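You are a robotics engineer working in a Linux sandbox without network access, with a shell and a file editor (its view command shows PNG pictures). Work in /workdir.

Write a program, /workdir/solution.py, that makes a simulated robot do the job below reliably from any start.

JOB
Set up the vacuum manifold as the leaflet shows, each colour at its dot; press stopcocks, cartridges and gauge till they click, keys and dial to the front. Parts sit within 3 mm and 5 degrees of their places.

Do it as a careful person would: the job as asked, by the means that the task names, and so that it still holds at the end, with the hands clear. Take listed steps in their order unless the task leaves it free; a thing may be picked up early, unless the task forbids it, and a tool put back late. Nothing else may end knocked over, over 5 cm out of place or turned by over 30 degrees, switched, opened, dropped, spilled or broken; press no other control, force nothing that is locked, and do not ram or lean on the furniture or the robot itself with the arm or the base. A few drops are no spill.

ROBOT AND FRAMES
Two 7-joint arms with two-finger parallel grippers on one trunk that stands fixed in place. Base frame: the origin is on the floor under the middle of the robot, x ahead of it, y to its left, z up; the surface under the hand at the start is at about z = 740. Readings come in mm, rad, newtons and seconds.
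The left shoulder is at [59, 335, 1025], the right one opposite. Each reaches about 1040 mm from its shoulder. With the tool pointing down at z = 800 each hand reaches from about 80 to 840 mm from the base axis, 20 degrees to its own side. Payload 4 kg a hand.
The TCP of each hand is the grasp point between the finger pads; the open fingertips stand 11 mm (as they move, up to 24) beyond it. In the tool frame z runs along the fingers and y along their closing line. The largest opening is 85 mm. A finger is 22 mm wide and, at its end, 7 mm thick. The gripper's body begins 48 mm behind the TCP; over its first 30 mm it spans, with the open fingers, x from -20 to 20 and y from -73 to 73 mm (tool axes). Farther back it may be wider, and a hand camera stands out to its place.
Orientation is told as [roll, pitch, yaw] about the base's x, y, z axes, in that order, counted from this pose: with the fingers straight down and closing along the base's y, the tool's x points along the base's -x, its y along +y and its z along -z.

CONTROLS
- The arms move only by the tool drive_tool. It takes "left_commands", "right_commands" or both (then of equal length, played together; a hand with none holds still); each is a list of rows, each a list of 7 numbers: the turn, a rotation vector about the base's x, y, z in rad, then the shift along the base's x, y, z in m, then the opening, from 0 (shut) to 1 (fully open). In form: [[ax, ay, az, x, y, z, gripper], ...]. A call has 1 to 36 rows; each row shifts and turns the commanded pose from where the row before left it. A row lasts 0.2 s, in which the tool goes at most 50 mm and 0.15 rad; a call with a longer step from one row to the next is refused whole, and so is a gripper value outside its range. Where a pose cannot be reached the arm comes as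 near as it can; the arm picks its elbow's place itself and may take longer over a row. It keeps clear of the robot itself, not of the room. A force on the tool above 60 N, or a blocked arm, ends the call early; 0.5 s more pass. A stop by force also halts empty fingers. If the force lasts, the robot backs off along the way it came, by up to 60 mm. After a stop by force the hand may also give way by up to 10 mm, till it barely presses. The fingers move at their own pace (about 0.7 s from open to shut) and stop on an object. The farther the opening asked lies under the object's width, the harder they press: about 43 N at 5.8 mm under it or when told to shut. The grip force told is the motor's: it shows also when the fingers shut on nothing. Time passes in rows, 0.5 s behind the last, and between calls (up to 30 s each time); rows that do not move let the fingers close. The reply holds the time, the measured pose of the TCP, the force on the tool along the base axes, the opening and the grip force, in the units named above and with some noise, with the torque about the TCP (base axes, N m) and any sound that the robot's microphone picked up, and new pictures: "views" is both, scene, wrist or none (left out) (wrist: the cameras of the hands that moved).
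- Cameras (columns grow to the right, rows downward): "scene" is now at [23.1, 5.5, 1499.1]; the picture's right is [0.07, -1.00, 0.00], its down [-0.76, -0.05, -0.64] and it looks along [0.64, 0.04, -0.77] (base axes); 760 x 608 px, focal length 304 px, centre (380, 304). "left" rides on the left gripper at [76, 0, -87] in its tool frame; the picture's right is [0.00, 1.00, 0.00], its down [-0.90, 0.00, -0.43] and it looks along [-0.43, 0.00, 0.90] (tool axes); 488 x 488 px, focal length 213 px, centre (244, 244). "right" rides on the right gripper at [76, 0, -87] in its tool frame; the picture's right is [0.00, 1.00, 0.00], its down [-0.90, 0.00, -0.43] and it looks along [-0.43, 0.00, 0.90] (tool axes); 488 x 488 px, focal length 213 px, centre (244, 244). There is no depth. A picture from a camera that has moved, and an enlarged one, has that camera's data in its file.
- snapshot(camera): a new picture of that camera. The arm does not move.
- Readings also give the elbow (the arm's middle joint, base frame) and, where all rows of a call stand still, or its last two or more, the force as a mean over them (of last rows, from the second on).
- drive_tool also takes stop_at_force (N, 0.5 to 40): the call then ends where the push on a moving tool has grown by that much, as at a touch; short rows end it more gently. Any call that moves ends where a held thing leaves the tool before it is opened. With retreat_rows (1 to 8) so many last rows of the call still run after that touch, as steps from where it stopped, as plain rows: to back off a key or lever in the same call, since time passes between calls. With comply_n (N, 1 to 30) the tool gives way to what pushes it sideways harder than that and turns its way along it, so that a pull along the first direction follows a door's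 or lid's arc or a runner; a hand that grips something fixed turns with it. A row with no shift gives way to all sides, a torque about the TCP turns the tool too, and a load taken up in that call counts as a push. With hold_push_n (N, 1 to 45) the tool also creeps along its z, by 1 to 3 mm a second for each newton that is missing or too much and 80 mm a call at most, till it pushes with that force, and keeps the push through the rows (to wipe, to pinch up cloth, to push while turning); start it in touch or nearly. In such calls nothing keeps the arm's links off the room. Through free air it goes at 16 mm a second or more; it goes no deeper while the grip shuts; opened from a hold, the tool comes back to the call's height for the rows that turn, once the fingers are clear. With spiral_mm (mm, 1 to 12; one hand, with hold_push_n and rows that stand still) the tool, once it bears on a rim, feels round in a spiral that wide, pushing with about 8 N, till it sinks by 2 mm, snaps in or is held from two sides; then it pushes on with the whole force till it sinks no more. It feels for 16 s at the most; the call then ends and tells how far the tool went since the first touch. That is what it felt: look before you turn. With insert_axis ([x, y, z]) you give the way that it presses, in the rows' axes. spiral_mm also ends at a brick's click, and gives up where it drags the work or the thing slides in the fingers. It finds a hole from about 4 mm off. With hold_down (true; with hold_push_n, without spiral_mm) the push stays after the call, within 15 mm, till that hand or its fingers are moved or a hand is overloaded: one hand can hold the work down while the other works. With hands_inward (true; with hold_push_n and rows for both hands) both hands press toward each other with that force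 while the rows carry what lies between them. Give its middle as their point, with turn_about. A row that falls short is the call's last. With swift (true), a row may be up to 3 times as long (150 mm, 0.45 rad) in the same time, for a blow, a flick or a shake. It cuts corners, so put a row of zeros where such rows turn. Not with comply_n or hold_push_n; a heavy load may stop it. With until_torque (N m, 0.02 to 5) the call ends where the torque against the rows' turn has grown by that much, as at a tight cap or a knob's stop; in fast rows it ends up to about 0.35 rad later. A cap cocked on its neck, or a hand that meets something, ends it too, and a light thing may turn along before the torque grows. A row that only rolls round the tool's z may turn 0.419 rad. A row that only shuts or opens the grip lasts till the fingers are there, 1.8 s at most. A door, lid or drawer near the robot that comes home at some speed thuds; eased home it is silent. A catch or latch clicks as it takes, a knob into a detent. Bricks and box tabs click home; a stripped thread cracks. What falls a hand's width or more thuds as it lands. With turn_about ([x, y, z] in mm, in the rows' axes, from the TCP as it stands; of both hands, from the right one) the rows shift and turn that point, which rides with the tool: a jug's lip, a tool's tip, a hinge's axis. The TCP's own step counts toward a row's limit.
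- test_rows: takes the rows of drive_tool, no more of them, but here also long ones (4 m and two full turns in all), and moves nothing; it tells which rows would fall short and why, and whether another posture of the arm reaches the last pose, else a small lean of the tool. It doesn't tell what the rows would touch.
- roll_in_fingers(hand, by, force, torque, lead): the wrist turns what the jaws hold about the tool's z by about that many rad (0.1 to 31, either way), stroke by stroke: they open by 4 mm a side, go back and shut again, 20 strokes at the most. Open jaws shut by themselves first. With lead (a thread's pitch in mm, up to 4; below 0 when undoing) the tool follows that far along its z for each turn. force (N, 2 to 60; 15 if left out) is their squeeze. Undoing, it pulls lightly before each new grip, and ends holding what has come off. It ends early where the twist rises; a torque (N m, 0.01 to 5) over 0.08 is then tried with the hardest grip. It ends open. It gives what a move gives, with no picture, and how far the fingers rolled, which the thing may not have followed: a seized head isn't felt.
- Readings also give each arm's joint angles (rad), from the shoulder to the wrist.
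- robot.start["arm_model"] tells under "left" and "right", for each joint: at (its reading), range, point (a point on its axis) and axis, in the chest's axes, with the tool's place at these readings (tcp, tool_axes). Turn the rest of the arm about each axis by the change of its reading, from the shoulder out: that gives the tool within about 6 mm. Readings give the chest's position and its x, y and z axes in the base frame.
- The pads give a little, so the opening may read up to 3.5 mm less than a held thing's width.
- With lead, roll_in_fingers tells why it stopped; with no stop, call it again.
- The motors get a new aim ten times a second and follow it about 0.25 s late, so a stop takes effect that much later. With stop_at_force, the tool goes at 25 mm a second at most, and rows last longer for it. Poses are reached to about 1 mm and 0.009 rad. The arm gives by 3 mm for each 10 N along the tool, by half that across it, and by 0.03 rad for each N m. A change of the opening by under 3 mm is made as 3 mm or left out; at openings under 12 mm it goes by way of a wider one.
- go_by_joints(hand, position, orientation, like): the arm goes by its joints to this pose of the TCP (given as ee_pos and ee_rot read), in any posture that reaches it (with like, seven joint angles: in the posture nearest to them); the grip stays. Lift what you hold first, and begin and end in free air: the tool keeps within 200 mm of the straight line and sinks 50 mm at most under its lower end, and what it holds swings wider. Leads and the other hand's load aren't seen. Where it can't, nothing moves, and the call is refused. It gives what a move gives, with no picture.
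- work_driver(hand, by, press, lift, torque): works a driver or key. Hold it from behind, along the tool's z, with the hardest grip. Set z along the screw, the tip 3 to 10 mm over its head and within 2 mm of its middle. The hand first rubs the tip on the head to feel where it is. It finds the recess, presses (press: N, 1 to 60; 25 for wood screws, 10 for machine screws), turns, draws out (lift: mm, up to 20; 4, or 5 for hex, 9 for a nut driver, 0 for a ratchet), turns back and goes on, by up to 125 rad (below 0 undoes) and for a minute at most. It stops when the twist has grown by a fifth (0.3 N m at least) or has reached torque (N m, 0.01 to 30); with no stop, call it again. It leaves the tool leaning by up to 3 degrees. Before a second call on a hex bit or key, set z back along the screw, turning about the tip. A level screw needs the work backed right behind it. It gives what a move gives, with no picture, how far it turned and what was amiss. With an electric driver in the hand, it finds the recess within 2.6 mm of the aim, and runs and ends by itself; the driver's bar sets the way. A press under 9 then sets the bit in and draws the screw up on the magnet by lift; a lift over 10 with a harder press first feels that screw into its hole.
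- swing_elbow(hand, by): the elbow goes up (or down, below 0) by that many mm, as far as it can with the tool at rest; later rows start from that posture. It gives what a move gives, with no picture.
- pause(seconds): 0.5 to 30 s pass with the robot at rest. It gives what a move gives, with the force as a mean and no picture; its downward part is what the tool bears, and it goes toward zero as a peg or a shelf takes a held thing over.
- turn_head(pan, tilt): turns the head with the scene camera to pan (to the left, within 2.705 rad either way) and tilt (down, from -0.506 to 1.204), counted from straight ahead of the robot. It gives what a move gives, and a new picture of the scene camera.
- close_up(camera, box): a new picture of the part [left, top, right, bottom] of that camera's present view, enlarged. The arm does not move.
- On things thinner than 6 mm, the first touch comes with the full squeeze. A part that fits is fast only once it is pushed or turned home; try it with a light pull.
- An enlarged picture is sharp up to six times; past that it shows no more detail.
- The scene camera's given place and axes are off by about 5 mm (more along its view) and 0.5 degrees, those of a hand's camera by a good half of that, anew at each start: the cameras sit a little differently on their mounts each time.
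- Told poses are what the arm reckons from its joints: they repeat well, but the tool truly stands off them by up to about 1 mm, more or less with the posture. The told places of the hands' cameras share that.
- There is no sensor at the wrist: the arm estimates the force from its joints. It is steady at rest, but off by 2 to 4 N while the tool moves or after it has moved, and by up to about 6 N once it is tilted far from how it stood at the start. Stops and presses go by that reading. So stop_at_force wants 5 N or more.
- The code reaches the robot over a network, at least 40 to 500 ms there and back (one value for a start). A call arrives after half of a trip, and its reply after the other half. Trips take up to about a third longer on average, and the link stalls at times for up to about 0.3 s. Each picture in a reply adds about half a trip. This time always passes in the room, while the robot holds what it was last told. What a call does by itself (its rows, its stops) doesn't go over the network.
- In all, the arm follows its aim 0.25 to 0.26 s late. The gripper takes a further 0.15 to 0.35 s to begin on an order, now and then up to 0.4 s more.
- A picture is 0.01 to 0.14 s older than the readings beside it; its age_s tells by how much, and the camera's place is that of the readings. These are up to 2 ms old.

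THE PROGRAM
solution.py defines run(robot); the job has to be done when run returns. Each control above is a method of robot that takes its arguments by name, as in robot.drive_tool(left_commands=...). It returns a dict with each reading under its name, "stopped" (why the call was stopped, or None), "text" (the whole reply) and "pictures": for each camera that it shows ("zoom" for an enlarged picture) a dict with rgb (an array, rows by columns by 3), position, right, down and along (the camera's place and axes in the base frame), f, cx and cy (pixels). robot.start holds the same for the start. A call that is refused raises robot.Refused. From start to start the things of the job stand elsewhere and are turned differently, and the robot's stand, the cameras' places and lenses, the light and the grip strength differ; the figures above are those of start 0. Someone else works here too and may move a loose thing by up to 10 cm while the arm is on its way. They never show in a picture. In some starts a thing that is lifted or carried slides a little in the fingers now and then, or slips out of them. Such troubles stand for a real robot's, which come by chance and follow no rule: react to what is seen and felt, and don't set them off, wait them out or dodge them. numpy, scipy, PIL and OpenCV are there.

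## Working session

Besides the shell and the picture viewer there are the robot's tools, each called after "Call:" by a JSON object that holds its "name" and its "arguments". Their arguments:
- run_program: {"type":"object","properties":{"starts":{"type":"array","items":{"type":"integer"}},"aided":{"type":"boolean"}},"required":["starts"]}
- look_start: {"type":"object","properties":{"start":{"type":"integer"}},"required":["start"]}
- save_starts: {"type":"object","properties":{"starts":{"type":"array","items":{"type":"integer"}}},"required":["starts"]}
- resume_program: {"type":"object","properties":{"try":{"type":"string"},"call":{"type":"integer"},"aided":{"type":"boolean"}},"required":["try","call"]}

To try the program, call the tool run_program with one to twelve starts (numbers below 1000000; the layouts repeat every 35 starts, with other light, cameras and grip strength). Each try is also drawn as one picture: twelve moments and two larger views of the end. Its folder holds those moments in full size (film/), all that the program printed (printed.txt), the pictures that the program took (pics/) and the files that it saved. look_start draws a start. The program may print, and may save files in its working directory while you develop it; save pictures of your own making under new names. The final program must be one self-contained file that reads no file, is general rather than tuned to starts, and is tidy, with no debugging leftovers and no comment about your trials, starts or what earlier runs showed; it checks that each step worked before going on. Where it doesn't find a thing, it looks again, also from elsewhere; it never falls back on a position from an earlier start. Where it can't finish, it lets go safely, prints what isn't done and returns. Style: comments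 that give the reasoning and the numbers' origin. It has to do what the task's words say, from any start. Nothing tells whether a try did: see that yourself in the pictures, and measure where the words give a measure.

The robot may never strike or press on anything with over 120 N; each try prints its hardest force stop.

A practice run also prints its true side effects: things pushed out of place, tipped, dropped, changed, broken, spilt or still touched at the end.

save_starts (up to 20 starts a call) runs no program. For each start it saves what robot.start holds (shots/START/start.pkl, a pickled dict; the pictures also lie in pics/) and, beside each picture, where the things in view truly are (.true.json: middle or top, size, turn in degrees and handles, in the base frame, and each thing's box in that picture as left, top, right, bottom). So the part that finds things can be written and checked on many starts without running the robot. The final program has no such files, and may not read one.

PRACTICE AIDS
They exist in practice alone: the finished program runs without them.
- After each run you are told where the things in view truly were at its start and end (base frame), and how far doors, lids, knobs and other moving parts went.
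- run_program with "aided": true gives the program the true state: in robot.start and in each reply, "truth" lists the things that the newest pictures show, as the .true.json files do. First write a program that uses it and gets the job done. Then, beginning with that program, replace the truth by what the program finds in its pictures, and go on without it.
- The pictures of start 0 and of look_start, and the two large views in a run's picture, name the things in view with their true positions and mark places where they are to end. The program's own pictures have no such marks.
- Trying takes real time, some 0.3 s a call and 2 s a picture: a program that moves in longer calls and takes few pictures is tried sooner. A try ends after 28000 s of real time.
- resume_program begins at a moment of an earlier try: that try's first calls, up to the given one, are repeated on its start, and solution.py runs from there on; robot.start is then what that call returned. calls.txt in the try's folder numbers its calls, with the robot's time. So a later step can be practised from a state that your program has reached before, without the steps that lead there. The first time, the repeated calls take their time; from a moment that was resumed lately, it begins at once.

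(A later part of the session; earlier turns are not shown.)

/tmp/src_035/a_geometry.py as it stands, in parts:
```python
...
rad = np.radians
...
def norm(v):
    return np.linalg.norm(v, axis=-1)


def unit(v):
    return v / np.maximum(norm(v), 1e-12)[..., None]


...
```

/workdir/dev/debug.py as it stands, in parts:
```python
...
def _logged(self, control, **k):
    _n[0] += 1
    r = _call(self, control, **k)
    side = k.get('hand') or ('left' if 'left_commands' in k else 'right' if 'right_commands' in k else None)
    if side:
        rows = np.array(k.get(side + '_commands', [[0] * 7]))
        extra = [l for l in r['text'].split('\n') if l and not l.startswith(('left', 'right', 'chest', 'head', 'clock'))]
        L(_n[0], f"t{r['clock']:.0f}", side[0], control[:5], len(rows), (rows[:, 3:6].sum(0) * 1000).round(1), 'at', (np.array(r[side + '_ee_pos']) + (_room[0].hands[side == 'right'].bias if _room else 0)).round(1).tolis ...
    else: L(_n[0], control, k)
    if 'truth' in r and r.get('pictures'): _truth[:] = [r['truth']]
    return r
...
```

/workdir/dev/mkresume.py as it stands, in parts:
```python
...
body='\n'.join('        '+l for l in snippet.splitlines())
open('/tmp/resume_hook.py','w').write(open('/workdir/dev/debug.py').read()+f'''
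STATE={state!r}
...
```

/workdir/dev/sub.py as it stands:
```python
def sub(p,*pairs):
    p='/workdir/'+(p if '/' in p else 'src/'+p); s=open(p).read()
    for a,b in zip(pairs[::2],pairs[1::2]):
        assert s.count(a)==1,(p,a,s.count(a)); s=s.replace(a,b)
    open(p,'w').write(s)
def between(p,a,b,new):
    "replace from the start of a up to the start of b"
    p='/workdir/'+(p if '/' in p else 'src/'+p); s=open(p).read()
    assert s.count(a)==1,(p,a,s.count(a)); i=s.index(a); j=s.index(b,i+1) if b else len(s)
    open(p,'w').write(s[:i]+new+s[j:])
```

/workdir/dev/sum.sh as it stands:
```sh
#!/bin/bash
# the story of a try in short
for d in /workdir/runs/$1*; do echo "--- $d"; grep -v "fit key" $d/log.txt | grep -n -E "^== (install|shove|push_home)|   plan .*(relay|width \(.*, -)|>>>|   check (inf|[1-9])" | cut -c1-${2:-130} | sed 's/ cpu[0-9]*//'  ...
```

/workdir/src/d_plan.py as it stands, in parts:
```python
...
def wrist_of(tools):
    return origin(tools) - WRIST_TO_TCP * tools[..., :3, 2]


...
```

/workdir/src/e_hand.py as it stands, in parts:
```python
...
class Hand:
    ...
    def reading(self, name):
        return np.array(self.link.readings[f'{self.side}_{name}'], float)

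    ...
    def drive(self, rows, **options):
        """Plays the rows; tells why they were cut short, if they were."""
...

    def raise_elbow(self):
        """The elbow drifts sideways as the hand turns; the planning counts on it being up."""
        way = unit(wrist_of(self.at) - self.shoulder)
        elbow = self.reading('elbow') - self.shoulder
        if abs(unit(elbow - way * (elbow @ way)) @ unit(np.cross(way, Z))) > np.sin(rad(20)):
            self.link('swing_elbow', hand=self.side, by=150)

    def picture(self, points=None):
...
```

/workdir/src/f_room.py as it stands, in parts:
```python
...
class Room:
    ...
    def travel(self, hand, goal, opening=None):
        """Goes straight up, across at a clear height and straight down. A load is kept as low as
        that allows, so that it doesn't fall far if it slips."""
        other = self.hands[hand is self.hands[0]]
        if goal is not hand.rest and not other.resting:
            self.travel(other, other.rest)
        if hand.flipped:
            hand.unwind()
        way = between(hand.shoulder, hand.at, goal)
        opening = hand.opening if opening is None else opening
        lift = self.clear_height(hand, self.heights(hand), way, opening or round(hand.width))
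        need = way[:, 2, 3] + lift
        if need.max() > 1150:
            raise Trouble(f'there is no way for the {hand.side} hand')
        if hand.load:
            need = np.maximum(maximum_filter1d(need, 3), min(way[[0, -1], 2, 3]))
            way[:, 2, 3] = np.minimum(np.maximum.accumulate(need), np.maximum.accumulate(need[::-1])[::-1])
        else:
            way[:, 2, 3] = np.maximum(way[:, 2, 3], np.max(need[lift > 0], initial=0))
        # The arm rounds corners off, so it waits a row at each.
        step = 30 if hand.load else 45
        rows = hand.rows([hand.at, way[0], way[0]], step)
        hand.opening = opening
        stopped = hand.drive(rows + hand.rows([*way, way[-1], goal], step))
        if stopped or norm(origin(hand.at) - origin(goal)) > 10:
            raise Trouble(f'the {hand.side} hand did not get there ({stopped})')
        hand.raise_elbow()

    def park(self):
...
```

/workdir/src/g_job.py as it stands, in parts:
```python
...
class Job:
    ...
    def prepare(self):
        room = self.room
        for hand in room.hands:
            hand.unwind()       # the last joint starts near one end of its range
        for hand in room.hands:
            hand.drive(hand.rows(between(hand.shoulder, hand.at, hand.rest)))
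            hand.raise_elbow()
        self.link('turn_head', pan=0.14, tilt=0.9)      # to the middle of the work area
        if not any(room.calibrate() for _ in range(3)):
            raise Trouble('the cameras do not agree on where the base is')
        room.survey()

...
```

View /workdir/runs/038_start3/film.png

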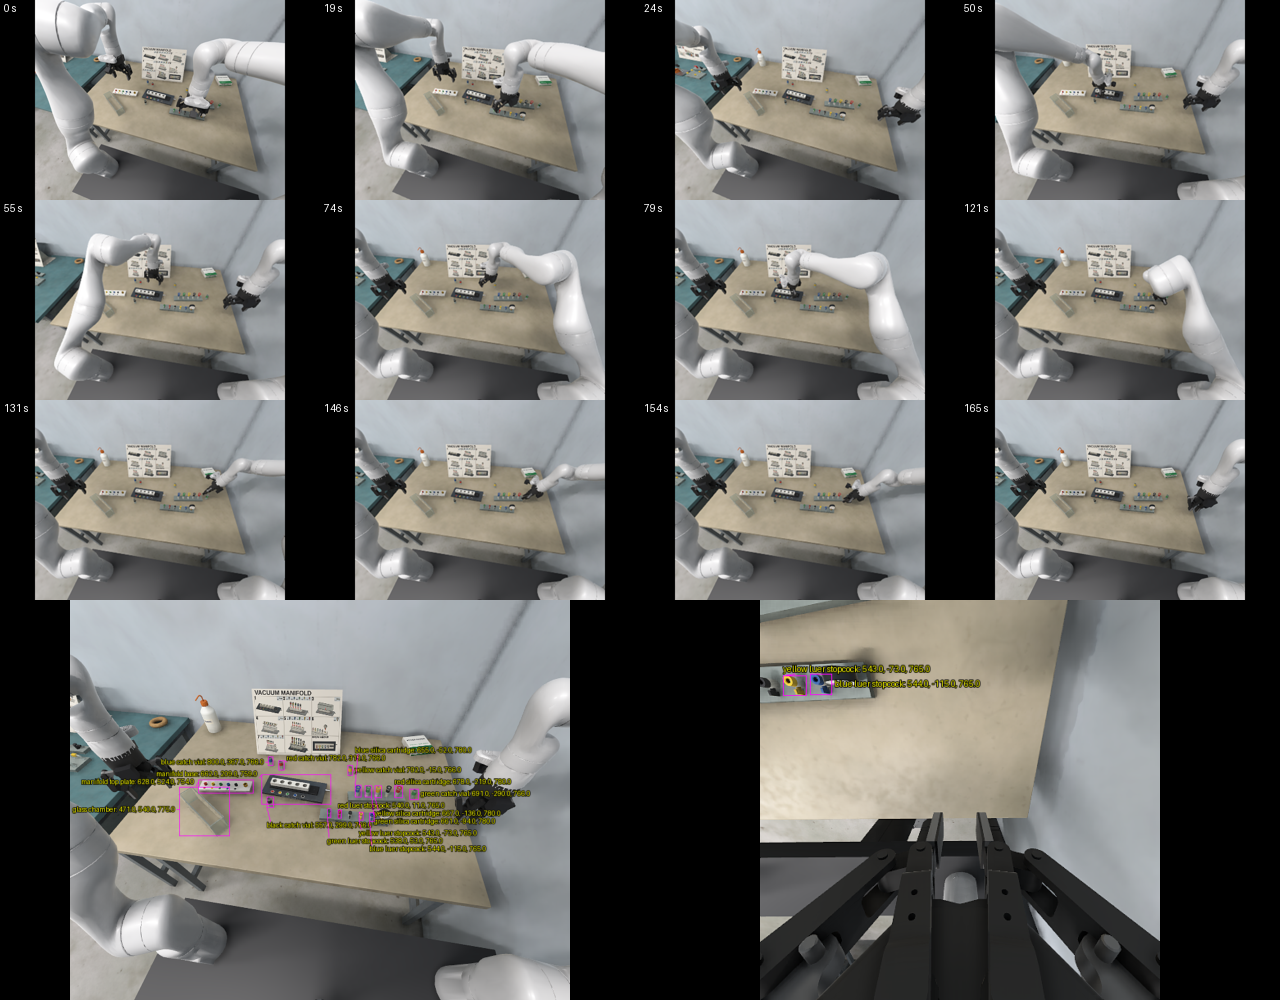

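```bash
cd /workdir; dev/sum.sh 038_start7 | tail -22; python3 dev/depths.py 038 . | grep -E "cartridge|S[0-9]" | cut -c1-170
```

```text
 1 1166:== install blue cartridge
 1 1253:   check inf
 1 1254:>>> the blue cartridge does not sit right
 9 1338:>>> not found: blue cartridge
 3 1982:   plan left cost 6.4 width (15, 27) spot (30, 0, -7) lean 90 relay [700. 189. 750.] tilt 90
 2 2010:   plan right cost 7.4 width (15, 27) spot (36, 0, -7) lean 45 relay [ 666. -160.  748.] tilt 0
 1 2033:   plan right cost 6.3 width (15, 27) spot (36, 0, -7) lean 45 relay [ 666. -160.  748.] tilt 0
 1 2216:   check 1.33
 1 2217:== push_home blue cartridge
 1 2241:== install green cartridge
 1 2324:   check 1.05
 1 2397:== install red cartridge
 1 2479:   check 1.2
 1 2480:== push_home red cartridge
 1 2507:== install black cartridge
 1 2510:   plan left cost 7.6 width (15, 27) spot (8, 0, -7) lean 90 relay [650. 189. 750.] tilt 90
 1 2518:   plan left cost 7.2 width (15, 27) spot (8, 0, -7) lean 90 relay [650. 189. 750.] tilt 90
 1 2533:   plan left cost 6.2 width (15, 27) spot (8, 0, -7) lean 90 relay [650. 189. 750.] tilt 90
 2 2543:   plan right cost 17.6 width (15, 27) spot (26, 0, -7) lean 52 relay [ 690. -240.  748.] tilt 0
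 1 2566:   plan right cost 15.9 width (15, 27) spot (26, 0, -7) lean 52 relay [ 690. -240.  748.] tilt 0
 1 2674:== push_home black cartridge
 1 2708:>>> not done: green cartridge
038_start17 421 black cartridge r w20.8 0° d: 1.0(0.0,0.5) w2.7/14N ^2.6 2.7/2 2.7/7 2.8/12 ^2.5 
038_start17 467 blue cartridge l w15 30° d: 1.6(-0.6,-0.1) 1.6/8 1.7/13 2.0/16 2.9/21 4.1/26 7.6/25 SNAP ^7.5 
038_start17 502 green cartridge r w15 30° d: 1.6(0.0,-0.9) 1.6/5 1.6/10 1.9/12 2.5/17 3.2/22 4.0/26 4.0/29 ^3.8 
038_start17 558 yellow cartridge r w15 30° d: 2.0(-0.4,0.0) 2.0/5 2.1/10 2.5/13 3.7/15 4.6/19 7.3/19 SNAP ^7.2 
038_start17 590 red cartridge r w15 30° d: 1.3(-0.3,0.2) w3.2/16N ^3.1 3.1/4 3.1/8 3.2/13 3.2/16 3.8/20 4.7/21 7.5/22 SNAP ^7.3 
038_start7 93 yellow vial l w18 38° d: 4.1(0.2,-0.2) w4.2/20N ^4.6 S17.9 17.9(-1.3,0.3) 
038_start7 379 blue stopcock r w13.6 0° d: 1.5(0.2,0.0) w1.1/18N ^1.3 S6.2 6.2(0.2,-1.9) 6.3/4 6.4/8 6.4/13 6.6/17 7.4/19 SNAP ^7.4 
038_start7 444 black cartridge r w20.8 0° d: 1.3(-0.4,0.0) w2.6/12N ^2.2 2.3/4 2.3/8 2.3/11 2.4/15 ^2.2 
038_start7 525 blue cartridge r w15 30° d: 1.3(0.7,0.5) w3.2/14N ^2.6 2.7/6 2.8/10 2.9/14 3.0/18 3.8/22 4.1/26 4.6/30 ^4.2 
038_start7 876 blue cartridge r w15 45° r: -0.1(0.6,0.5) 0.0(0.4,-1.4) -0.1(-0.8,-0.3) -0.1(1.2,0.2) 0.1(0.4,1.8) 0.0(-1.1,-0.9) 0.1(2.1,-1.3) -0.2(-1.8,1.8) 0.1(1.8,2.0)
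038_start7 973 blue cartridge r w15 30° d: 1.7(-0.2,0.4) 1.7/6 1.8/11 2.3/15 3.4/17 3.7/20 4.0/24 4.5/29 ^4.3 
038_start7 1028 green cartridge r w15 30° d: 2.1(-0.1,0.4) 2.2/5 2.2/9 2.5/13 3.4/15 3.9/18 4.6/23 7.1/22 SNAP ^7.0 
038_start7 1062 yellow cartridge r w15 30° d: -0.1(0.4,0.1) w0.1/18N ^-0.1 S2.9 ^2.7 2.8(-2.3,2.6) 2.9/8 2.9/12 2.9/16 3.4/19 4.0/21 7.6/21 SNAP ^7.4 
038_start7 1102 red cartridge r w15 30° d: 1.9(0.3,0.4) 2.0/6 2.1/11 2.4/12 3.4/16 3.7/19 3.7/23 4.0/26 4.9/30 ^4.6 
038_start7 1172 black cartridge r w15 52° r: 0.2(-0.3,-0.1) 0.0(0.4,-1.1) 0.1(-1.0,0.2) 0.2(1.8,0.1) 0.1(0.2,1.8) 7.3(-0.8,-1.6) 
038_start7 1211 black cartridge r w20.8 0° d: 0.9(-0.8,-0.5) w2.9/14N ^2.5 2.6/6 2.6/10 2.7/14 ^2.6 
038_start9 293 green stopcock l w13.6 8° d: 1.6(0.4,-0.6) w1.7/16N ^1.8 S7.7 SNAP 7.7(-0.3,0.0) 
038_start9 374 black stopcock r w13.6 7° d: 1.7(-0.3,0.0) w2.0/15N ^1.7 S7.5 SNAP 7.6(-1.5,-0.5) 
038_start9 476 black cartridge r w20.8 22° d: 0.2(-0.5,-0.3) 0.4(0.1,-1.6) 0.1(-1.3,0.0) 0.5(1.1,-0.1) 0.4(0.3,1.2) -0.9(-1.4,-0.9) -0.7(1.7,-1.9) 0.1(-1.1,2.0) -0.6(1.5,
038_start9 570 black cartridge r w20.8 24° d: 0.4(0.4,0.4) -0.2(-0.2,-1.4) 0.0(-1.5,-0.1) 0.1(0.9,0.6) 1.7(0.0,1.8) 1.7/6 1.7/10 1.9/13 ^1.9 
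038_start9 631 blue cartridge l w15 30° d: 1.7(-0.3,0.2) 1.6/5 1.8/9 2.6/12 3.1/15 3.8/18 6.9/18 SNAP ^7.3 
038_start9 661 green cartridge l w15 30° d: 1.3(0.0,0.4) w3.3/15N ^3.3 3.3/5 3.4/9 3.4/14 3.6/17 5.2/19 7.4/20 SNAP ^7.3 
038_start9 696 yellow cartridge l w15 45° d: 0.0(0.4,0.7) w0.3/18N ^-0.2 S2.5 ^2.4 2.4(-2.1,0.9) 2.4/5 2.5/9 2.6/13 3.4/17 3.7/20 4.4/22 7.9/23 SNAP ^7.8 
038_start9 733 red cartridge l w15 52° d: 1.8(-0.6,-1.8) 1.8/5 1.9/9 2.9/12 3.4/16 4.4/19 7.7/18 SNAP ^7.6 
```

```bash
cd /workdir; cat > /tmp/e.py <<'E'
exec(open('/workdir/dev/sub.py').read())
sub('e_hand.py','''    def raise_elbow(self):
        """The elbow drifts sideways as the hand turns; the planning counts on it being up."""
        way = unit(wrist_of(self.at) - self.shoulder)
        elbow = self.reading('elbow') - self.shoulder
        if abs(unit(elbow - way * (elbow @ way)) @ unit(np.cross(way, Z))) > np.sin(rad(20)):
            self.link('swing_elbow', hand=self.side, by=150)
''','''    def cross(self, rows, edge):
        """Plays the rows of a long move with the elbow kept up, which the planning counts on, and
        off the wall past the table's right `edge`. Tells why they were cut short, if they were."""
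        stopped = None
        while rows and not stopped:
            # The elbow drifts sideways by up to 100 mm for each rad that the hand turns, and
            # follows the hand by 0.6 of its way. The arm is about 70 mm thick there.
            steps = np.array(rows)
            drift = np.cumsum(100 * norm(steps[:, :3]) + 600 * np.maximum(-steps[:, 4], 0))
            count = 1 + np.searchsorted(drift, max(self.reading('elbow')[1] - edge - 70, 40))
            stopped, rows = self.drive(rows[:count]), rows[count:]
            way, elbow = unit(wrist_of(self.at) - self.shoulder), self.reading('elbow') - self.shoulder
            aside = unit(elbow - way * (elbow @ way)) @ unit(np.cross(way, Z))
            if not -0.35 < aside < (0.35 if self.reading('elbow')[1] > edge + 130 else 0.07):
                self.link('swing_elbow', hand=self.side, by=150)
        return stopped
''')
sub('f_room.py','''        stopped = hand.drive(rows + hand.rows([*way, way[-1], goal], step))
''','''        stopped = hand.cross(rows + hand.rows([*way, way[-1], goal], step), self.table[0, 1])
''','''({stopped})')
        hand.raise_elbow()
''','''({stopped})')
''')
sub('g_job.py','''            hand.drive(hand.rows(between(hand.shoulder, hand.at, hand.rest)))
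            hand.raise_elbow()
''','''            hand.cross(hand.rows(between(hand.shoulder, hand.at, hand.rest)), room.table[0, 1])
''')
sub('dev/debug.py',"*( ['q', r[side + '_joint angles']] if len(rows) > 12 else []),","*( ['q', r[side + '_joint angles']] if len(rows) > 12 else []), *(['ELBOW', r['right_elbow'][1]] if r['right_elbow'][1] < -380 else []),")
E
python3 /tmp/e.py; grep -n raise_elbow src/*.py
```

```text
(no output)
```

```bash
cd /workdir; wc -l src/*.py; cat dev/build.sh; cat src/g_job.py
```

```text
   221 src/a_geometry.py
   204 src/b_models.py
   317 src/c_vision.py
   249 src/d_plan.py
   213 src/e_hand.py
   386 src/f_room.py
   502 src/g_job.py
  2092 total
#!/bin/bash
# usage: build.sh [extra files appended]
cd /workdir; cat src/*.py "$@" > solution.py; python3 -m py_compile solution.py && wc -l solution.py; rm -rf __pycache__

# ----------------------------------------------------------------------- job

ATTEMPTS = 14       # for each part


def goals_of(seats):
    """One seat's ways round, or the poses of many seats."""
    return seats[0].poses if len(seats) == 1 else np.array([seat.at for seat in seats])


class Job:
    def __init__(self, robot):
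        self.link = Link(robot)
        self.room = room = Room(self.link)
        # The leaflet's steps 2 to 7. Step 1 only shows the base, which stays where it stands.
        self.steps = [
            {t: Seat(room.base, pose((STATION[t.colour], 0, 21)), turns=24) for t in room.vials},
            {room.chamber: Seat(room.base, pose((0, 0, 14)), turns=2)},
            {room.plate: Seat(room.chamber, pose((0, 0, 65)))},
            {t: Seat(room.plate, pose((STATION[t.colour], 0, 19)), clicks=True) for t in room.stopcocks},
            {room.gauge: Seat(room.plate, pose((GAUGE_STATION, 0, 19.5)), clicks=True)},
            {t: Seat(host, pose((0, 0, 25)), turns=24, clicks=True)
             for t, host in zip(room.cartridges, room.stopcocks)}]
        self.clicked, self.done = set(), set()

    def prepare(self):
        room = self.room
        for hand in room.hands:
            hand.unwind()       # the last joint starts near one end of its range
        for hand in room.hands:
            hand.cross(hand.rows(between(hand.shoulder, hand.at, hand.rest)), room.table[0, 1])
        self.link('turn_head', pan=0.14, tilt=0.9)      # to the middle of the work area
        if not any(room.calibrate() for _ in range(3)):
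            raise Trouble('the cameras do not agree on where the base is')
        room.survey()

    # ---- choosing

    def choose(self, thing, seats, penalty=0, anew=False, start=None):
        """The best plan to take a part to one of these seats: from where it is, or as it is held;
        or else `anew` from a stopover, which is at `start` if that is known."""
        room, hand = self.room, None if anew else self.room.holder(thing)
        if hand:
            options = Options(inv(hand.hold)[None], [hand.style], np.zeros(1))
        else:
            start = start if anew else thing.at
            options = grasps(thing, np.eye(4) if start is None else start)
        if seats[0].clicks:
            options = for_pushing(options)
        return min((best_plan(hand, room.heights(hand, [thing]), start, goals_of(seats), options, penalty)
                    for hand in ([hand] if hand else room.hands)), key=lambda plan: plan.cost)

    def table_seats(self, thing, stances):
        """Free places on the table, well away from its edges."""
        room = self.room
        spots = grid(origin(room.base.at), 400, 50)
        spots = spots[in_area(spots, room.table, 120 + thing.size / 2)]
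        poses = (pose(spots)[:, None] @ stances).reshape(-1, 4, 4)
        free = room.heights(without=[thing]).lift(carry(poses, thing.shape.skin(15)), 25) < 1
        return [Seat(None, at) for at in poses[free]]

    def stands(self, thing):
        """Places to stand a part up and take it anew: its rack's free slots, or else the table."""
        if not thing.home:
            return self.table_seats(thing, spin(circle(1 if thing.kind in ROUND else 8)))
        slots = [t.home for t in self.room.things if t.kind == thing.kind
                 and (t is thing or t.host is not t.home.host)]
        return [Seat(slot.host, slot.local @ spin(a)) for slot in slots for a in circle(12)]

    def beds(self, thing):
        """Places to lay a fallen part down, the same side up."""
        flat = inv(level_frame(thing.kind, thing.at))
        flat = raised(flat, -thing.shape.moved(flat).corners()[..., 2].min())
        return self.table_seats(thing, spin(circle(12)) @ flat)

    def as_held(self, thing):
        """Places to lower a part onto the table, tilted as it is."""
        stance = raised(attitude(thing.at), thing.at[2, 3] - thing.placed.corners()[..., 2].min())
        return self.table_seats(thing, spin(circle(8)) @ stance)

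    def relay(self, thing, stops, seats, best):
        """(plan, stopover) on the way to one of these seats, if that beats `best`."""
        if len(stops) < 2 or not seats:
            return best
        starts = goals_of(stops)[:, None]
        options = grasps(thing, stops[0].at)
        tools, _, costs = for_pushing(options) if seats[0].clicks else options
        onward = np.min([(costs + strain(hand.shoulder, starts @ tools)
                          + strain(hand.shoulder, goals_of(seats)[:, None] @ tools).min(0)).min(1)
                         for hand in self.room.hands], 0)
        for _ in range(8):
            plan = self.choose(thing, stops, onward + 3)
            if plan.cost >= best[0].cost:
                break
            # The second leg's cost was a guess that left crowding out.
            stop = stops[plan.goal]
            extra = self.choose(thing, seats, anew=True, start=stop.at).cost - onward[plan.goal]
            if plan.cost + extra < best[0].cost:
                best = plan._replace(cost=plan.cost + extra), stop
            if extra < 4:
                break
            onward[norm(origin(starts[:, 0]) - origin(stop.at)) < 1] += extra
        return best

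    def plan(self, thing, seat, doubt=0):
        """A plan and the seat that it leads to: the part's own, or else a stopover.
        `doubt` adds to the cost of going straight there."""
        direct = self.choose(thing, [seat])
        best = direct._replace(cost=direct.cost + doubt), seat
        if best[0].cost > 9:
            best = self.relay(thing, self.stands(thing), [seat], best)
        if np.isinf(best[0].cost) and thing.fallen:
            best = self.relay(thing, self.beds(thing), self.stands(thing), best)
        return best

    def sequence(self, step):
        """The order in which the parts of a step get least in each other's way."""
        def effort(thing):
            cost = self.choose(thing, [step[thing]]).cost
            return cost if cost < 9 else min(cost, 7 + self.choose(thing, [step[thing]], anew=True).cost, 50)

        @lru_cache
        def best(todo):
            options = []
            for thing in todo:
                cost, before, thing.at = effort(thing), thing.at, step[thing].at
                later, order = best(tuple(t for t in todo if t is not thing))
                thing.at = before
                options.append((cost + later, [thing] + order))
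            return min(options, key=lambda option: option[0], default=(0, []))

        return best(tuple(step))[1]

    # ---- taking

    def pick(self, thing, seat):
        """Takes the part up, in a way that suits this seat. Tells whether there is such a way."""
        room = self.room
        plan, _ = self.plan(thing, seat)
        if np.isfinite(plan.cost):
            self.glance(plan.hand, thing, thing.at @ plan.grasp, plan.grip.widths[1])
            plan, _ = self.plan(thing, seat)
        if np.isinf(plan.cost):
            return False
        hand, heights, (shut, open_) = plan.hand, room.heights(plan.hand), plan.grip.widths
        tool = thing.at @ plan.grasp
        above = heights.lift(carry(tool, np.vstack(hand_skin(shut, open_))), 8) + 12
        room.travel(hand, raised(tool, above), open_)
        # A last look, from where the arm's own error is nearly that of the grasp.
        view = room.view(hand, around(thing))
        if view.shows(thing) and not room.track(view, thing, 6):
            raise Trouble(f'the {thing.name} is not where it was')
        tool = thing.at @ plan.grasp
        hand.settle(raised(tool, above))
        if hand.shift((origin(tool) - origin(hand.at)) * Z, 5, stop_at_force=10):
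            if hand.at[2, 3] > tool[2, 3] + 2:
                hand.shift(above * Z)
                thing.root.found = False
                raise Trouble(f'the fingers met something over the {thing.name}')
            tool[2, 3] = hand.at[2, 3] + 1      # it was what the part rests on
        hand.settle(tool, tries=2)
        hand.grip(0)
        if abs(hand.width - shut + 0.3) > 2.5:
            width = hand.width
            hand.grip(max(width + 5, open_))
            hand.shift(above * Z, 20)
            thing.found = False
            raise Trouble(f'the fingers shut to {width} mm, which is not the {thing.name}')
        # The fingers have centred the part and squared it; its height is still that of its seat.
        hold = inv(hand.at) @ thing.at
        rolls = hand.rolls and not thing.fallen
        squared = spin(rotvec(hand.at @ inv(thing.at @ plan.grasp))[2] * (not rolls), thing.at[2, :3])
        thing.at = hand.at @ pose(-origin(hold @ plan.grasp)[1] * Y) @ hold @ squared
        view = room.view(hand, around(thing))
        if view.shows(thing):
            room.measure(view, thing, level(thing.at, 1, 4 if rolls else 0.1))
        hand.take(thing, plan.grip)
        hand.shift((ENTRY[thing.kind] + 5) * Z, 6)
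        return True

    def shove(self, thing):
        """Pushes a fallen part 25 mm along with the shut fingers, to where it has more room."""
        room, skin, options = self.room, thing.placed.skin(3), []
        # That is low on a part that lies, and topples one that stands on its head.
        centre = thing.middle + (np.ptp(skin[:, 2]) / 4 - 7.5) * Z
        tips = pinches(0, circle(12), rad([0, -25, 25]), 0)
        for hand in room.hands:
            heights, beside = room.heights(hand, [thing]), room.heights(hand)
            for way, gap in itertools.product(spin(circle(24))[:, :3, 0], (13, 18)):
                start = pose(centre - (((centre - skin) @ way).max() + gap) * way)
                tight = sum(3 * (heights.lift(skin + 25 * way, margin) > 2) for margin in Heights.MARGINS)
                costs = tight + strain(hand.shoulder, start @ tips)
                if in_area(centre + 40 * way, room.table, 60) or way @ (origin(room.base.at) - centre) > 0:
                    options += [(cost, hand, heights, beside, start @ tip, (gap + 15) * way)
                                for cost, tip in zip(costs, tips)]
        best = np.inf, None, None, None
        for cost, hand, heights, beside, tool, push in sorted(options, key=lambda option: option[0]):
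            if cost < best[0] and np.isfinite(beside.crowding(tool, (0, 0))):
                cost += max(heights.crowding(pose(share * push) @ tool, (0, 0)) for share in (0, 0.5, 1))
                best = min(best, (cost, hand, tool, push), key=lambda option: option[0])
        _, hand, tool, push = best
        if not hand:
            raise Trouble(f'there is no way to get at the {thing.name}')
        room.travel(hand, raised(tool, room.clear_height(hand, room.heights(hand), tool, 0)), 0)
        if not hand.shift((origin(tool) - origin(hand.at)) * Z, 5, stop_at_force=10):
            hand.shift(push, 3, stop_at_force=8)
        thing.found = False

    def glance(self, hand, thing, tool, opening=None):
        """Measures a thing, and checks on all else in view, with the hand already turned as it
        is in `tool`. If the thing is not there, it looks once more from elsewhere."""
        room = self.room
        _, tool = room.viewpoint(hand, thing, attitude(tool)[None])
        for tool in (tool, None):
            if tool is None:
                room.look_at(thing, hand)
            else:
                room.travel(hand, tool, opening)
            view = room.view(hand)
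            room.review(view)
            if room.missing():
                break
            if room.track(view, thing, 12):
                if thing.kind == 'stopcock':
                    thing.at = room.find_key(view, thing, thing.at, np.pi)
                return
        else:
            thing.root.found = False
        raise Trouble('moved: ' + ', '.join(thing.name for thing in room.missing()))

    # ---- putting

    def sight(self, hand, seat):
        """Measures the seat from over it, where the camera's error is that which it had in
        measuring the part. Gives the view, if it showed the seat."""
        room, thing = self.room, hand.load
        # A rack has few edges, so it takes a wider view.
        mark = Thing('seat', rod(70 if seat.host in room.racks else 30, (0, 1), 'any'),
                     at=raised(seat.at, ENTRY[thing.kind]))
        view = room.view(hand, around(thing, mark))
        if not seat.frame or thing is room.plate or room.track(view, seat.frame, 5):
            return view
        self.glance(hand, seat.frame, hand.at)

    def approach(self, hand, seat, aside):
        """Brings the part over its seat, `aside` mm toward the seat's back."""
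        room, thing = self.room, hand.load
        for _ in range(3):
            plan = self.choose(thing, [seat])
            if np.isinf(plan.cost):
                raise Trouble(f'the {thing.name} does not go to its place held like this')
            tool = pose(aside * seat.at[:3, 1]) @ seat.poses[plan.goal] @ plan.grasp
            if seat.frame and thing is room.plate:      # from above, it hides its seat
                self.glance(hand, seat.frame, tool)
            before = seat.at
            room.travel(hand, raised(tool, room.clear_height(hand, room.heights(hand), tool)))
            if self.sight(hand, seat) and norm(origin(seat.at) - origin(before)) < 8:
                return
        raise Trouble(f'the place of the {thing.name} keeps moving')

    def on_rim(self, hand, seat, aside=0):
        """The tool's pose when the part just touches its seat's mouth."""
        thing = hand.load
        offset = ENTRY[thing.kind] * Z * bool(seat.host) + aside * seat.at[:3, 1]
        return pose(offset) @ seat.nearest(thing.at) @ inv(hand.hold)

    def feel(self, hand, seat, aside):
        """Sets the part on the rim beside its seat's mouth. That tells how far it has slid down
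        in the fingers, which the camera sees poorly. Tells whether the rim was there."""
        tool = self.on_rim(hand, seat, aside)
        hand.settle(raised(tool, hand.at[2, 3] - tool[2, 3]), tries=2)
        hand.sink(tool[2, 3])
        slide = hand.at[2, 3] - tool[2, 3]
        met = -3 < slide < 15
        if met:
            # Nothing slides up by itself; a lower touch is the mouth's taper.
            hand.hold = inv(hand.at) @ raised(hand.at @ hand.hold, -max(slide, -1))
        return met

    def follow(self, hand, view):
        """Measures the part in the hand, whose height has been felt. It may also have slid
        sideways along the pads, swung about their closing line or rolled; each is believed only
        where it fits clearly better. Tells whether the part sits about as was thought."""
        thing, closing = hand.load, hand.at[:3, 1]
        if not view.shows(thing):
            return True
        trials = [self.room.trial(view, thing, freedom(
            thing.at, [slide * np.cross(closing, Z), 0.3 * closing],
            [rad(swing) * closing, rad(2 * hand.rolls) * Z]), reach)
            for slide, swing, reach in ((0.5, 0.3, 1.5), (4, 0.3, 6), (4, 5, 7))]
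        before, best = thing.at, max(share for share, _ in trials)
        if best > 0.55:
            thing.at = next(at for share, at in trials if share > best - 0.1)
        if thing.kind == 'stopcock':
            # Once it has clicked it can't be turned. The pads let the key roll by 25 degrees.
            thing.at = self.room.find_key(view, thing, thing.at, rad(32))
        change, hand.hold = inv(before) @ thing.at, inv(hand.at) @ thing.at
        return norm(origin(change)) < 3 and tilt(change) < rad(2) and abs(heading(change)) < rad(4)

    def line_up(self, hand, seat):
        """Brings the part to just over its seat's mouth, with its place in the hand made sure."""
        # 5.5 mm aside, a tip is 4 mm from both the mouth and the outside of the narrowest rim.
        for aside in (5.5, -5.5, 5.5):
            self.approach(hand, seat, aside)
            clicks, met = self.link.clicks, self.feel(hand, seat, aside)
            if self.link.clicks > clicks:
                return      # it was off by as much, and has gone in
            hand.shift(max(self.on_rim(hand, seat)[2, 3] - hand.at[2, 3] + 4, 4) * Z, 4)
            view = self.sight(hand, seat)
            if view and self.follow(hand, view) and met:
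                return
        raise Trouble(f'the {hand.load.name} does not meet the rim of its place')

    def enter(self, hand, seat):
        """Lowers the part into its seat, and feels round where it catches on the rim."""
        thing, firm, clicks = hand.load, hand.style.firm, self.link.clicks
        tool, entry = self.on_rim(hand, seat), ENTRY[thing.kind]
        rim = tool[2, 3]
        # A tight tip sticks up to 2 mm short of where its catch begins; too deep, it is outside.
        depth, slack = (entry - PUSH_FITS[thing.kind], 2.2) if seat.clicks else (entry + 0.5, 2.5)

        def inside():
            return self.link.clicks > clicks or abs(rim - hand.at[2, 3] - depth) < slack

        # In a weak grip the part would swing if its tip were dragged over the rim, so it is set
        # down at one spot after another.
        for offset in grid(3 * Z, 3.3, 1.5):
            hand.settle(pose(offset) @ tool)
            free = hand.force
            hand.sink(rim - entry)
            if firm or hand.at[2, 3] < rim - 0.5:
                break
            hand.shift(3 * Z)
        if not inside():
            hand.wiggle(1.5 if firm else 2.5)
        if firm and not inside():
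            hand.shift((0, 0, 0), hold_push_n=10, spiral_mm=4, insert_axis=[0, 0, -1])
            hand.unload(free)
            hand.sink(rim - entry)
        if not inside():
            # A wedged tip would lift the plate, so it is shaken free while that is still in its seat.
            hand.wiggle(2, rise=4)
            hand.shift((entry + 2) * Z, 4)
            raise Trouble(f'the {thing.name} does not go in')
        if seat.clicks and self.link.clicks == clicks:
            # The pads slip at about 30 N, and a part in a weak grip tips over much sooner.
            hand.press(free, 26 if firm else 12, rim - entry - 3)

    def place(self, hand, seat):
        """Puts the part in, pressed as hard as the grip allows, and lets go."""
        thing, clicks = hand.load, self.link.clicks
        if not seat.host:
            self.approach(hand, seat, 0)
            hand.sink(self.on_rim(hand, seat)[2, 3])
        else:
            self.line_up(hand, seat)
            if self.link.clicks == clicks:
                self.enter(hand, seat)
        if seat.clicks and self.link.clicks > clicks:
            self.clicked.add(thing)
        hand.load, thing.host, thing.at = None, seat.host, seat.nearest(thing.at)
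        if thing.kind == 'chamber' and seat.host:
            thing.at = seat.at      # it is the same both ways round; the plate's seat is not
        hand.grip(hand.style.widths[1])
        hand.shift(max(self.room.clear_height(hand, self.room.heights(hand), hand.at), 10) * Z, 12)

    def push_home(self, thing, seat):
        """Presses on the part's top with the fingertips till it clicks."""
        room = self.room
        plan = min((best_plan(hand, room.heights(hand, [thing]), None, seat.at[None], pokes(thing))
                    for hand in room.hands), key=lambda plan: plan.cost + plan.hand.resting)
        if np.isinf(plan.cost):
            raise Trouble(f'there is no way to press on the {thing.name}')
        hand = plan.hand
        room.travel(hand, raised(seat.at @ plan.grasp, 20), plan.grip.widths[0])
        if not room.track(room.view(hand, around(thing, margin=40)), seat.frame, 5):
            raise Trouble(f'the {seat.frame.name} is not where it was')
        tool = seat.at @ plan.grasp
        hand.settle(raised(tool, 12))
        free, clicks = hand.force, self.link.clicks
        hand.sink(tool[2, 3])
        if self.link.clicks == clicks:
            hand.press(free, 50, tool[2, 3] - 4)    # push fits take 45 N at the most
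        hand.shift(20 * Z, 10)
        if self.link.clicks > clicks:
            self.clicked.add(thing)

    # ---- checking

    def check(self, thing, seat):
        """Measures how the part sits, if need be from a second side. Gives its error as a share
        of the job's 3 mm and 5 degrees, and its pose; the error is infinite if it doesn't show."""
        room, best = self.room, (np.inf, None)
        for twists in ((-60, 0, 60), (-100, 100)):
            hand = room.look_at(thing, twists=twists)
            view = room.view(hand, around(thing))
            if not room.track(view, seat.frame, 5):
                self.glance(hand, seat.frame, hand.at)
                continue
            loose = freedom(thing.at, [0.5 * X, 0.5 * Y, 3 * Z], rad([2 * X, 2 * Y, 5 * Z]))
            share, at = room.trial(view, thing, loose, reach=4)
            if share > SURE_EDGES:
                if thing.kind == 'stopcock':
                    at = room.find_key(view, thing, at, rad(32))
                miss = inv(seat.nearest(at)) @ at
                angle = tilt(miss) if thing.kind in ROUND else norm(rotvec(miss))
                # The height shows poorly through glass; it has been felt, or told by the click.
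                error = max(norm(origin(miss) * (1, 1, 0.4)) / 3, angle / rad(5))
                if error < best[0]:
                    best = error, at
            if best[0] < 1:
                break
        return best

    def secure(self, thing, seat):
        """Makes sure that a part which has been put in sits right and fast. One that doesn't is
        left marked as loose, to be put in anew, unless it has clicked and can't be moved."""
        error, at = self.check(thing, seat)
        for _ in range(2):
            facing = at is not None and (thing.kind in ROUND or abs(heading(inv(seat.at) @ at)) < rad(4))
            if seat.clicks and facing and thing not in self.clicked:
                self.push_home(thing, seat)
                error, at = self.check(thing, seat)
        if thing in self.clicked or (error < 1 and not seat.clicks):
            return error < 1
        thing.host, thing.found, thing.at = None, at is not None, thing.at if at is None else at
        raise Trouble(f'the {thing.name} does not sit right')

    # ---- the whole

    def install(self, thing, seat, may_wait=False):
        """Gets a part into its place, starting from wherever each mishap leaves it."""
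        room, misses = self.room, 0
        for _ in range(ATTEMPTS):
            with carrying_on():
                if room.missing():
                    room.survey()
                if thing.host is not seat.host and not room.holder(thing):
                    misses = 0
                    if not self.pick(thing, seat):
                        if may_wait:
                            return
                        if thing.host or not thing.small:
                            break
                        self.shove(thing)
                if room.holder(thing):
                    # After two misses the part is stood in its rack and taken anew, to get a better
                    # hold; if it won't go in there either, it is put on the table.
                    misses += 1
                    if misses > 4:
                        self.set_down(room.holder(thing), self.as_held(thing))
                    else:
                        plan, bound = self.plan(thing, seat, doubt=50 * (misses > 2))
                        self.place(plan.hand, bound)
                if thing.host is seat.host:
                    if self.secure(thing, seat):
                        self.done.add(thing)
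                    return
        raise Trouble(f'gave up on the {thing.name}')

    def work(self):
        self.prepare()
        for step in self.steps:
            # A part that can't be got at waits till the others of its step are out of its way.
            for thing in self.sequence(step):
                self.install(thing, step[thing], may_wait=True)
            for thing, seat in step.items():
                if thing.host is not seat.host:
                    self.install(thing, seat)
        # The plate only lies on the chamber, and all the pressing was done on it.
        plate = self.room.plate
        if self.check(plate, self.steps[2][plate])[0] > 1:
            self.done.discard(plate)

    def set_down(self, hand, seats):
        """Puts what the hand holds in the best of these places. It may topple there."""
        thing = hand.load
        plan = self.choose(thing, seats) if seats else None
        if not plan or np.isinf(plan.cost):
            raise Trouble(f'there is no place for the {thing.name}')
        self.place(hand, seats[plan.goal if len(seats) > 1 else 0])
        thing.found = False

    def wind_up(self):
        """Frees the hands and clears them away, and tells what isn't done."""
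        for hand, places in itertools.product(self.room.hands, (self.stands, self.as_held)):
            if hand.load:
                with carrying_on():
                    self.set_down(hand, places(hand.load))
        for hand in self.room.hands:
            with carrying_on():
                self.room.travel(hand, hand.rest)
        left = [thing.name for step in self.steps for thing in step if thing not in self.done]
        print('not done: ' + ', '.join(left) if left else 'the manifold is set up')


def run(robot):
    job = Job(robot)
    with carrying_on():
        job.work()
    job.wind_up()
```

```bash
cd /workdir; cat src/e_hand.py
```

```text
# --------------------------------------------------------------------- hands

class Trouble(Exception):
    """A step did not work. The room's model is left so that it can be tried again."""


@contextmanager
def carrying_on():
    """Tells of a trouble and goes on after the block."""
    try:
        yield
    except Trouble as trouble:
        print(trouble)


class Link:
    """Calls the robot, and keeps its latest readings and the clicks that it has heard."""

    def __init__(self, robot):
        self.robot, self.readings, self.clicks = robot, dict(robot.start), 0

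    def __call__(self, control, **arguments):
        try:
            reply = getattr(self.robot, control)(**arguments)
        except self.robot.Refused as refusal:
            raise Trouble(f'{control} was refused: {refusal}') from refusal
        self.readings.update(reply)
        self.clicks += any(line.startswith('heard') and ('snap' in line or 'click' in line)
                           for line in reply['text'].splitlines())
        return reply


class Hand:
    FULL_WIDTH = 85
    GIVE = 0.7          # mm that the arm yields for each newton, as measured pressing down

    def __init__(self, link, side):
        self.link, self.side = link, side
        self.sign = 1 if side == 'left' else -1
        self.shoulder = np.array([59, 335 * self.sign, 1025])
        self.camera, self.bias, self.pictures = Camera(shift=3, turn=0.35), np.zeros(3), 0
        self.lens = View(link.readings['pictures'][side], self.camera, None)
        self.eye = inv(self.at) @ self.lens.told
        self.opening = self.FULL_WIDTH
        # The thing held, its pose in the tool's frame, and the kind of grip.
        self.load = self.hold = self.style = None
        # Out of the other hand's way, out of the head's view, and short of the side wall.
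        spot, yaw = ((380, 560, 1000), 215) if side == 'left' else ((420, -330, 1000), 180)
        self.rest = pose(spot, rad(yaw) * Z) @ DOWN

    def reading(self, name):
        return np.array(self.link.readings[f'{self.side}_{name}'], float)

    @property
    def at(self):
        turn = Rotation.from_euler('xyz', self.reading('ee_rot')).as_rotvec()
        return pose(self.reading('ee_pos') + self.bias, turn) @ DOWN

    @property
    def width(self):
        return float(self.reading('grip_width'))

    @property
    def force(self):
        return self.reading('contact_force')

    @property
    def rolls(self):
        """Whether the fingers hold a stopcock's or port's round stem, which they don't square."""
        return self.width < 14.5

    @property
    def resting(self):
        return norm(origin(self.at) - origin(self.rest)) < 20

    @property
    def flipped(self):
        """Whether the wrist has gone over to its mirrored posture, which the planning doesn't know."""
        roll, bend = self.reading('joint angles')[4:6]
        return bend < 0 or abs(roll) > 2

    @property
    def shape(self):
        return fingers_shape(self.width) + wrist_shape(self.width)

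    def rows(self, poses, step=45):
        """Rows that lead through these poses, by at most `step` mm and 0.14 rad a row."""
        rows = []
        for a, b in zip(poses, poses[1:]):
            turn, shift = rotvec(b @ inv(a)), origin(b) - origin(a)
            count = int(max(norm(shift) / step, norm(turn) / 0.14)) + 1
            rows += [[*(turn / count), *(shift / count / 1000), self.opening / self.FULL_WIDTH]] * count
        return rows

    def drive(self, rows, **options):
        """Plays the rows; tells why they were cut short, if they were."""
        stopped = None
        while rows and not stopped:
            commands = {f'{self.side}_commands': np.array(rows[:36]).tolist()}
            stopped = self.link('drive_tool', views='none', **commands, **options)['stopped']
            rows = rows[36:]
        if self.load:
            self.load.at = self.at @ self.hold
            if self.width < self.style.widths[0] / 3 or 'left the tool' in (stopped or ''):
                thing, self.load = self.load, None
                thing.found = False
                raise Trouble(f'the {thing.name} slipped out of the fingers')
        return stopped

    def take(self, thing, grip):
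        self.load, self.hold, self.style = thing, inv(self.at) @ thing.at, grip
        thing.host = None

    def shift(self, by, step=45, **options):
        return self.drive(self.rows([np.eye(4), pose(by)], step), **options)

    def settle(self, goal, tries=3):
        """Closes in on a pose nearby. The motors' aims come in steps of 1 mm and 0.5 degrees,
        so half of that is as near as it is sure to get."""
        for _ in range(tries):
            miss = origin(goal) - origin(self.at)
            if max(*abs(miss[:2]), abs(miss[2]) / 2) < 0.55 and norm(rotvec(goal @ inv(self.at))) < 0.01:
                return
            if self.drive(self.rows([self.at, goal], 20)):
                raise Trouble(f'the {self.side} hand was stopped')
        if norm(origin(goal) - origin(self.at)) > 2.5:
            raise Trouble(f'the {self.side} hand does not get there')

    def grip(self, opening):
        self.opening = min(opening, self.FULL_WIDTH)
        self.shift((0, 0, 0))

    def sink(self, height):
        """Goes down till it bears with 8 N on something that is expected at about this height.
        The stop makes the arm give way, so that it is left with no load, sideways or down."""
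        way = pose(np.outer([self.at[2, 3], min(self.at[2, 3], height + 10), height - 12], Z))
        if not self.drive(self.rows(way[:2], 5) + self.rows(way[1:], 2), stop_at_force=8):
            self.shift((self.at[2, 3] - height + 12) * Z, 8)

    def unload(self, free):
        """Backs off till the push is gone; `free` is the force read before the touch."""
        for _ in range(4):
            push = (self.force - free)[2]
            if push < 3:
                return
            self.shift(0.9 * self.GIVE * push * Z, 8)

    def wiggle(self, radius, rise=-12):
        """Goes twice round a small circle, lifted or else bearing down with 9 N, and eases off."""
        turn = np.arange(17) * np.pi / 4
        way = np.c_[radius * np.cos(turn), radius * np.sin(turn), rise * np.minimum(turn / np.pi, 1)]
        start = origin(self.at)
        aim = origin(self.at) if self.drive(self.rows(pose([0 * Z, *way, way[-1] * Z]))) else start + way[-1] * Z
        self.shift((origin(self.at) - aim) * Z, 8)

    def press(self, free, most, lowest):
        """Pushes down by about 4 N at a time till something clicks, the push is at its most,
        or the hand is under the height `lowest`; then backs off."""
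        clicks, start, aim = self.link.clicks, origin(self.at), origin(self.at)
        for _ in range(25):
            push, at = self.force - free, origin(self.at)
            if self.link.clicks > clicks or push[2] > most or at[2] < lowest:
                break
            # The arm swerves under load, which shows as a side force or as a drift; both are
            # steered against, to keep the push straight.
            step = np.append((0.15 * push + 0.6 * (start - at))[:2], -3)
            aim = origin(self.at) if self.shift(step, 3) else aim + step
        self.shift(origin(self.at) - aim, 8)
        self.unload(free)

    def unwind(self):
        """Brings the wrist's joints to the middle of their ranges, high over the table."""
        self.shift(max(1000 - self.at[2, 3], 0) * Z)
        bearing = np.arctan2(*(origin(self.at) - self.shoulder)[1::-1])
        spot = self.shoulder + spin(bearing)[:3, :3] @ (480, 0, -25)
        self.link('go_by_joints', hand=self.side, position=spot.tolist(),
                  orientation=[0, 0, float(wrapped(bearing + np.pi))],
                  like=[float(-self.sign * bearing), 0.5, 0, 1.5, 0, 1.2, 0])

    def cross(self, rows, edge):
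        """Plays the rows of a long move with the elbow kept up, which the planning counts on, and
        off the wall past the table's right `edge`. Tells why they were cut short, if they were."""
        stopped = None
        while rows and not stopped:
            # The elbow drifts sideways by up to 100 mm for each rad that the hand turns, and
            # follows the hand by 0.6 of its way. The arm is about 70 mm thick there.
            steps = np.array(rows)
            drift = np.cumsum(100 * norm(steps[:, :3]) + 600 * np.maximum(-steps[:, 4], 0))
            count = 1 + np.searchsorted(drift, max(self.reading('elbow')[1] - edge - 70, 40))
            stopped, rows = self.drive(rows[:count]), rows[count:]
            way, elbow = unit(wrist_of(self.at) - self.shoulder), self.reading('elbow') - self.shoulder
            aside = unit(elbow - way * (elbow @ way)) @ unit(np.cross(way, Z))
            if not -0.35 < aside < (0.35 if self.reading('elbow')[1] > edge + 130 else 0.07):
                self.link('swing_elbow', hand=self.side, by=150)
        return stopped

    def picture(self, points=None):
        """The whole view, or the square that holds these points, enlarged up to three times."""
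        if points is None:
            picture = self.link('snapshot', camera=self.side)['pictures'][self.side]
        else:
            self.lens.told = self.at @ self.eye
            q, full = self.lens.pixel(points), self.lens.size.min()
            side = int(np.clip(np.ptp(q, axis=0).max(), full / 3, full))
            corner = np.clip((q.min(0) + q.max(0) - side) / 2, 0, full - side).astype(int)
            frame = [*corner.tolist(), *(corner + side).tolist()]
            picture = self.link('close_up', camera=self.side, box=frame)['pictures']['zoom']
        # The tool's told place is steadily a millimetre or so off its camera's. That would count
        # twice where a part is turned round on its way, so the mean of it is added to the readings.
        self.pictures += 1
        self.bias += (picture['position'] - carry(self.at, LENS)) / self.pictures
        return picture
```

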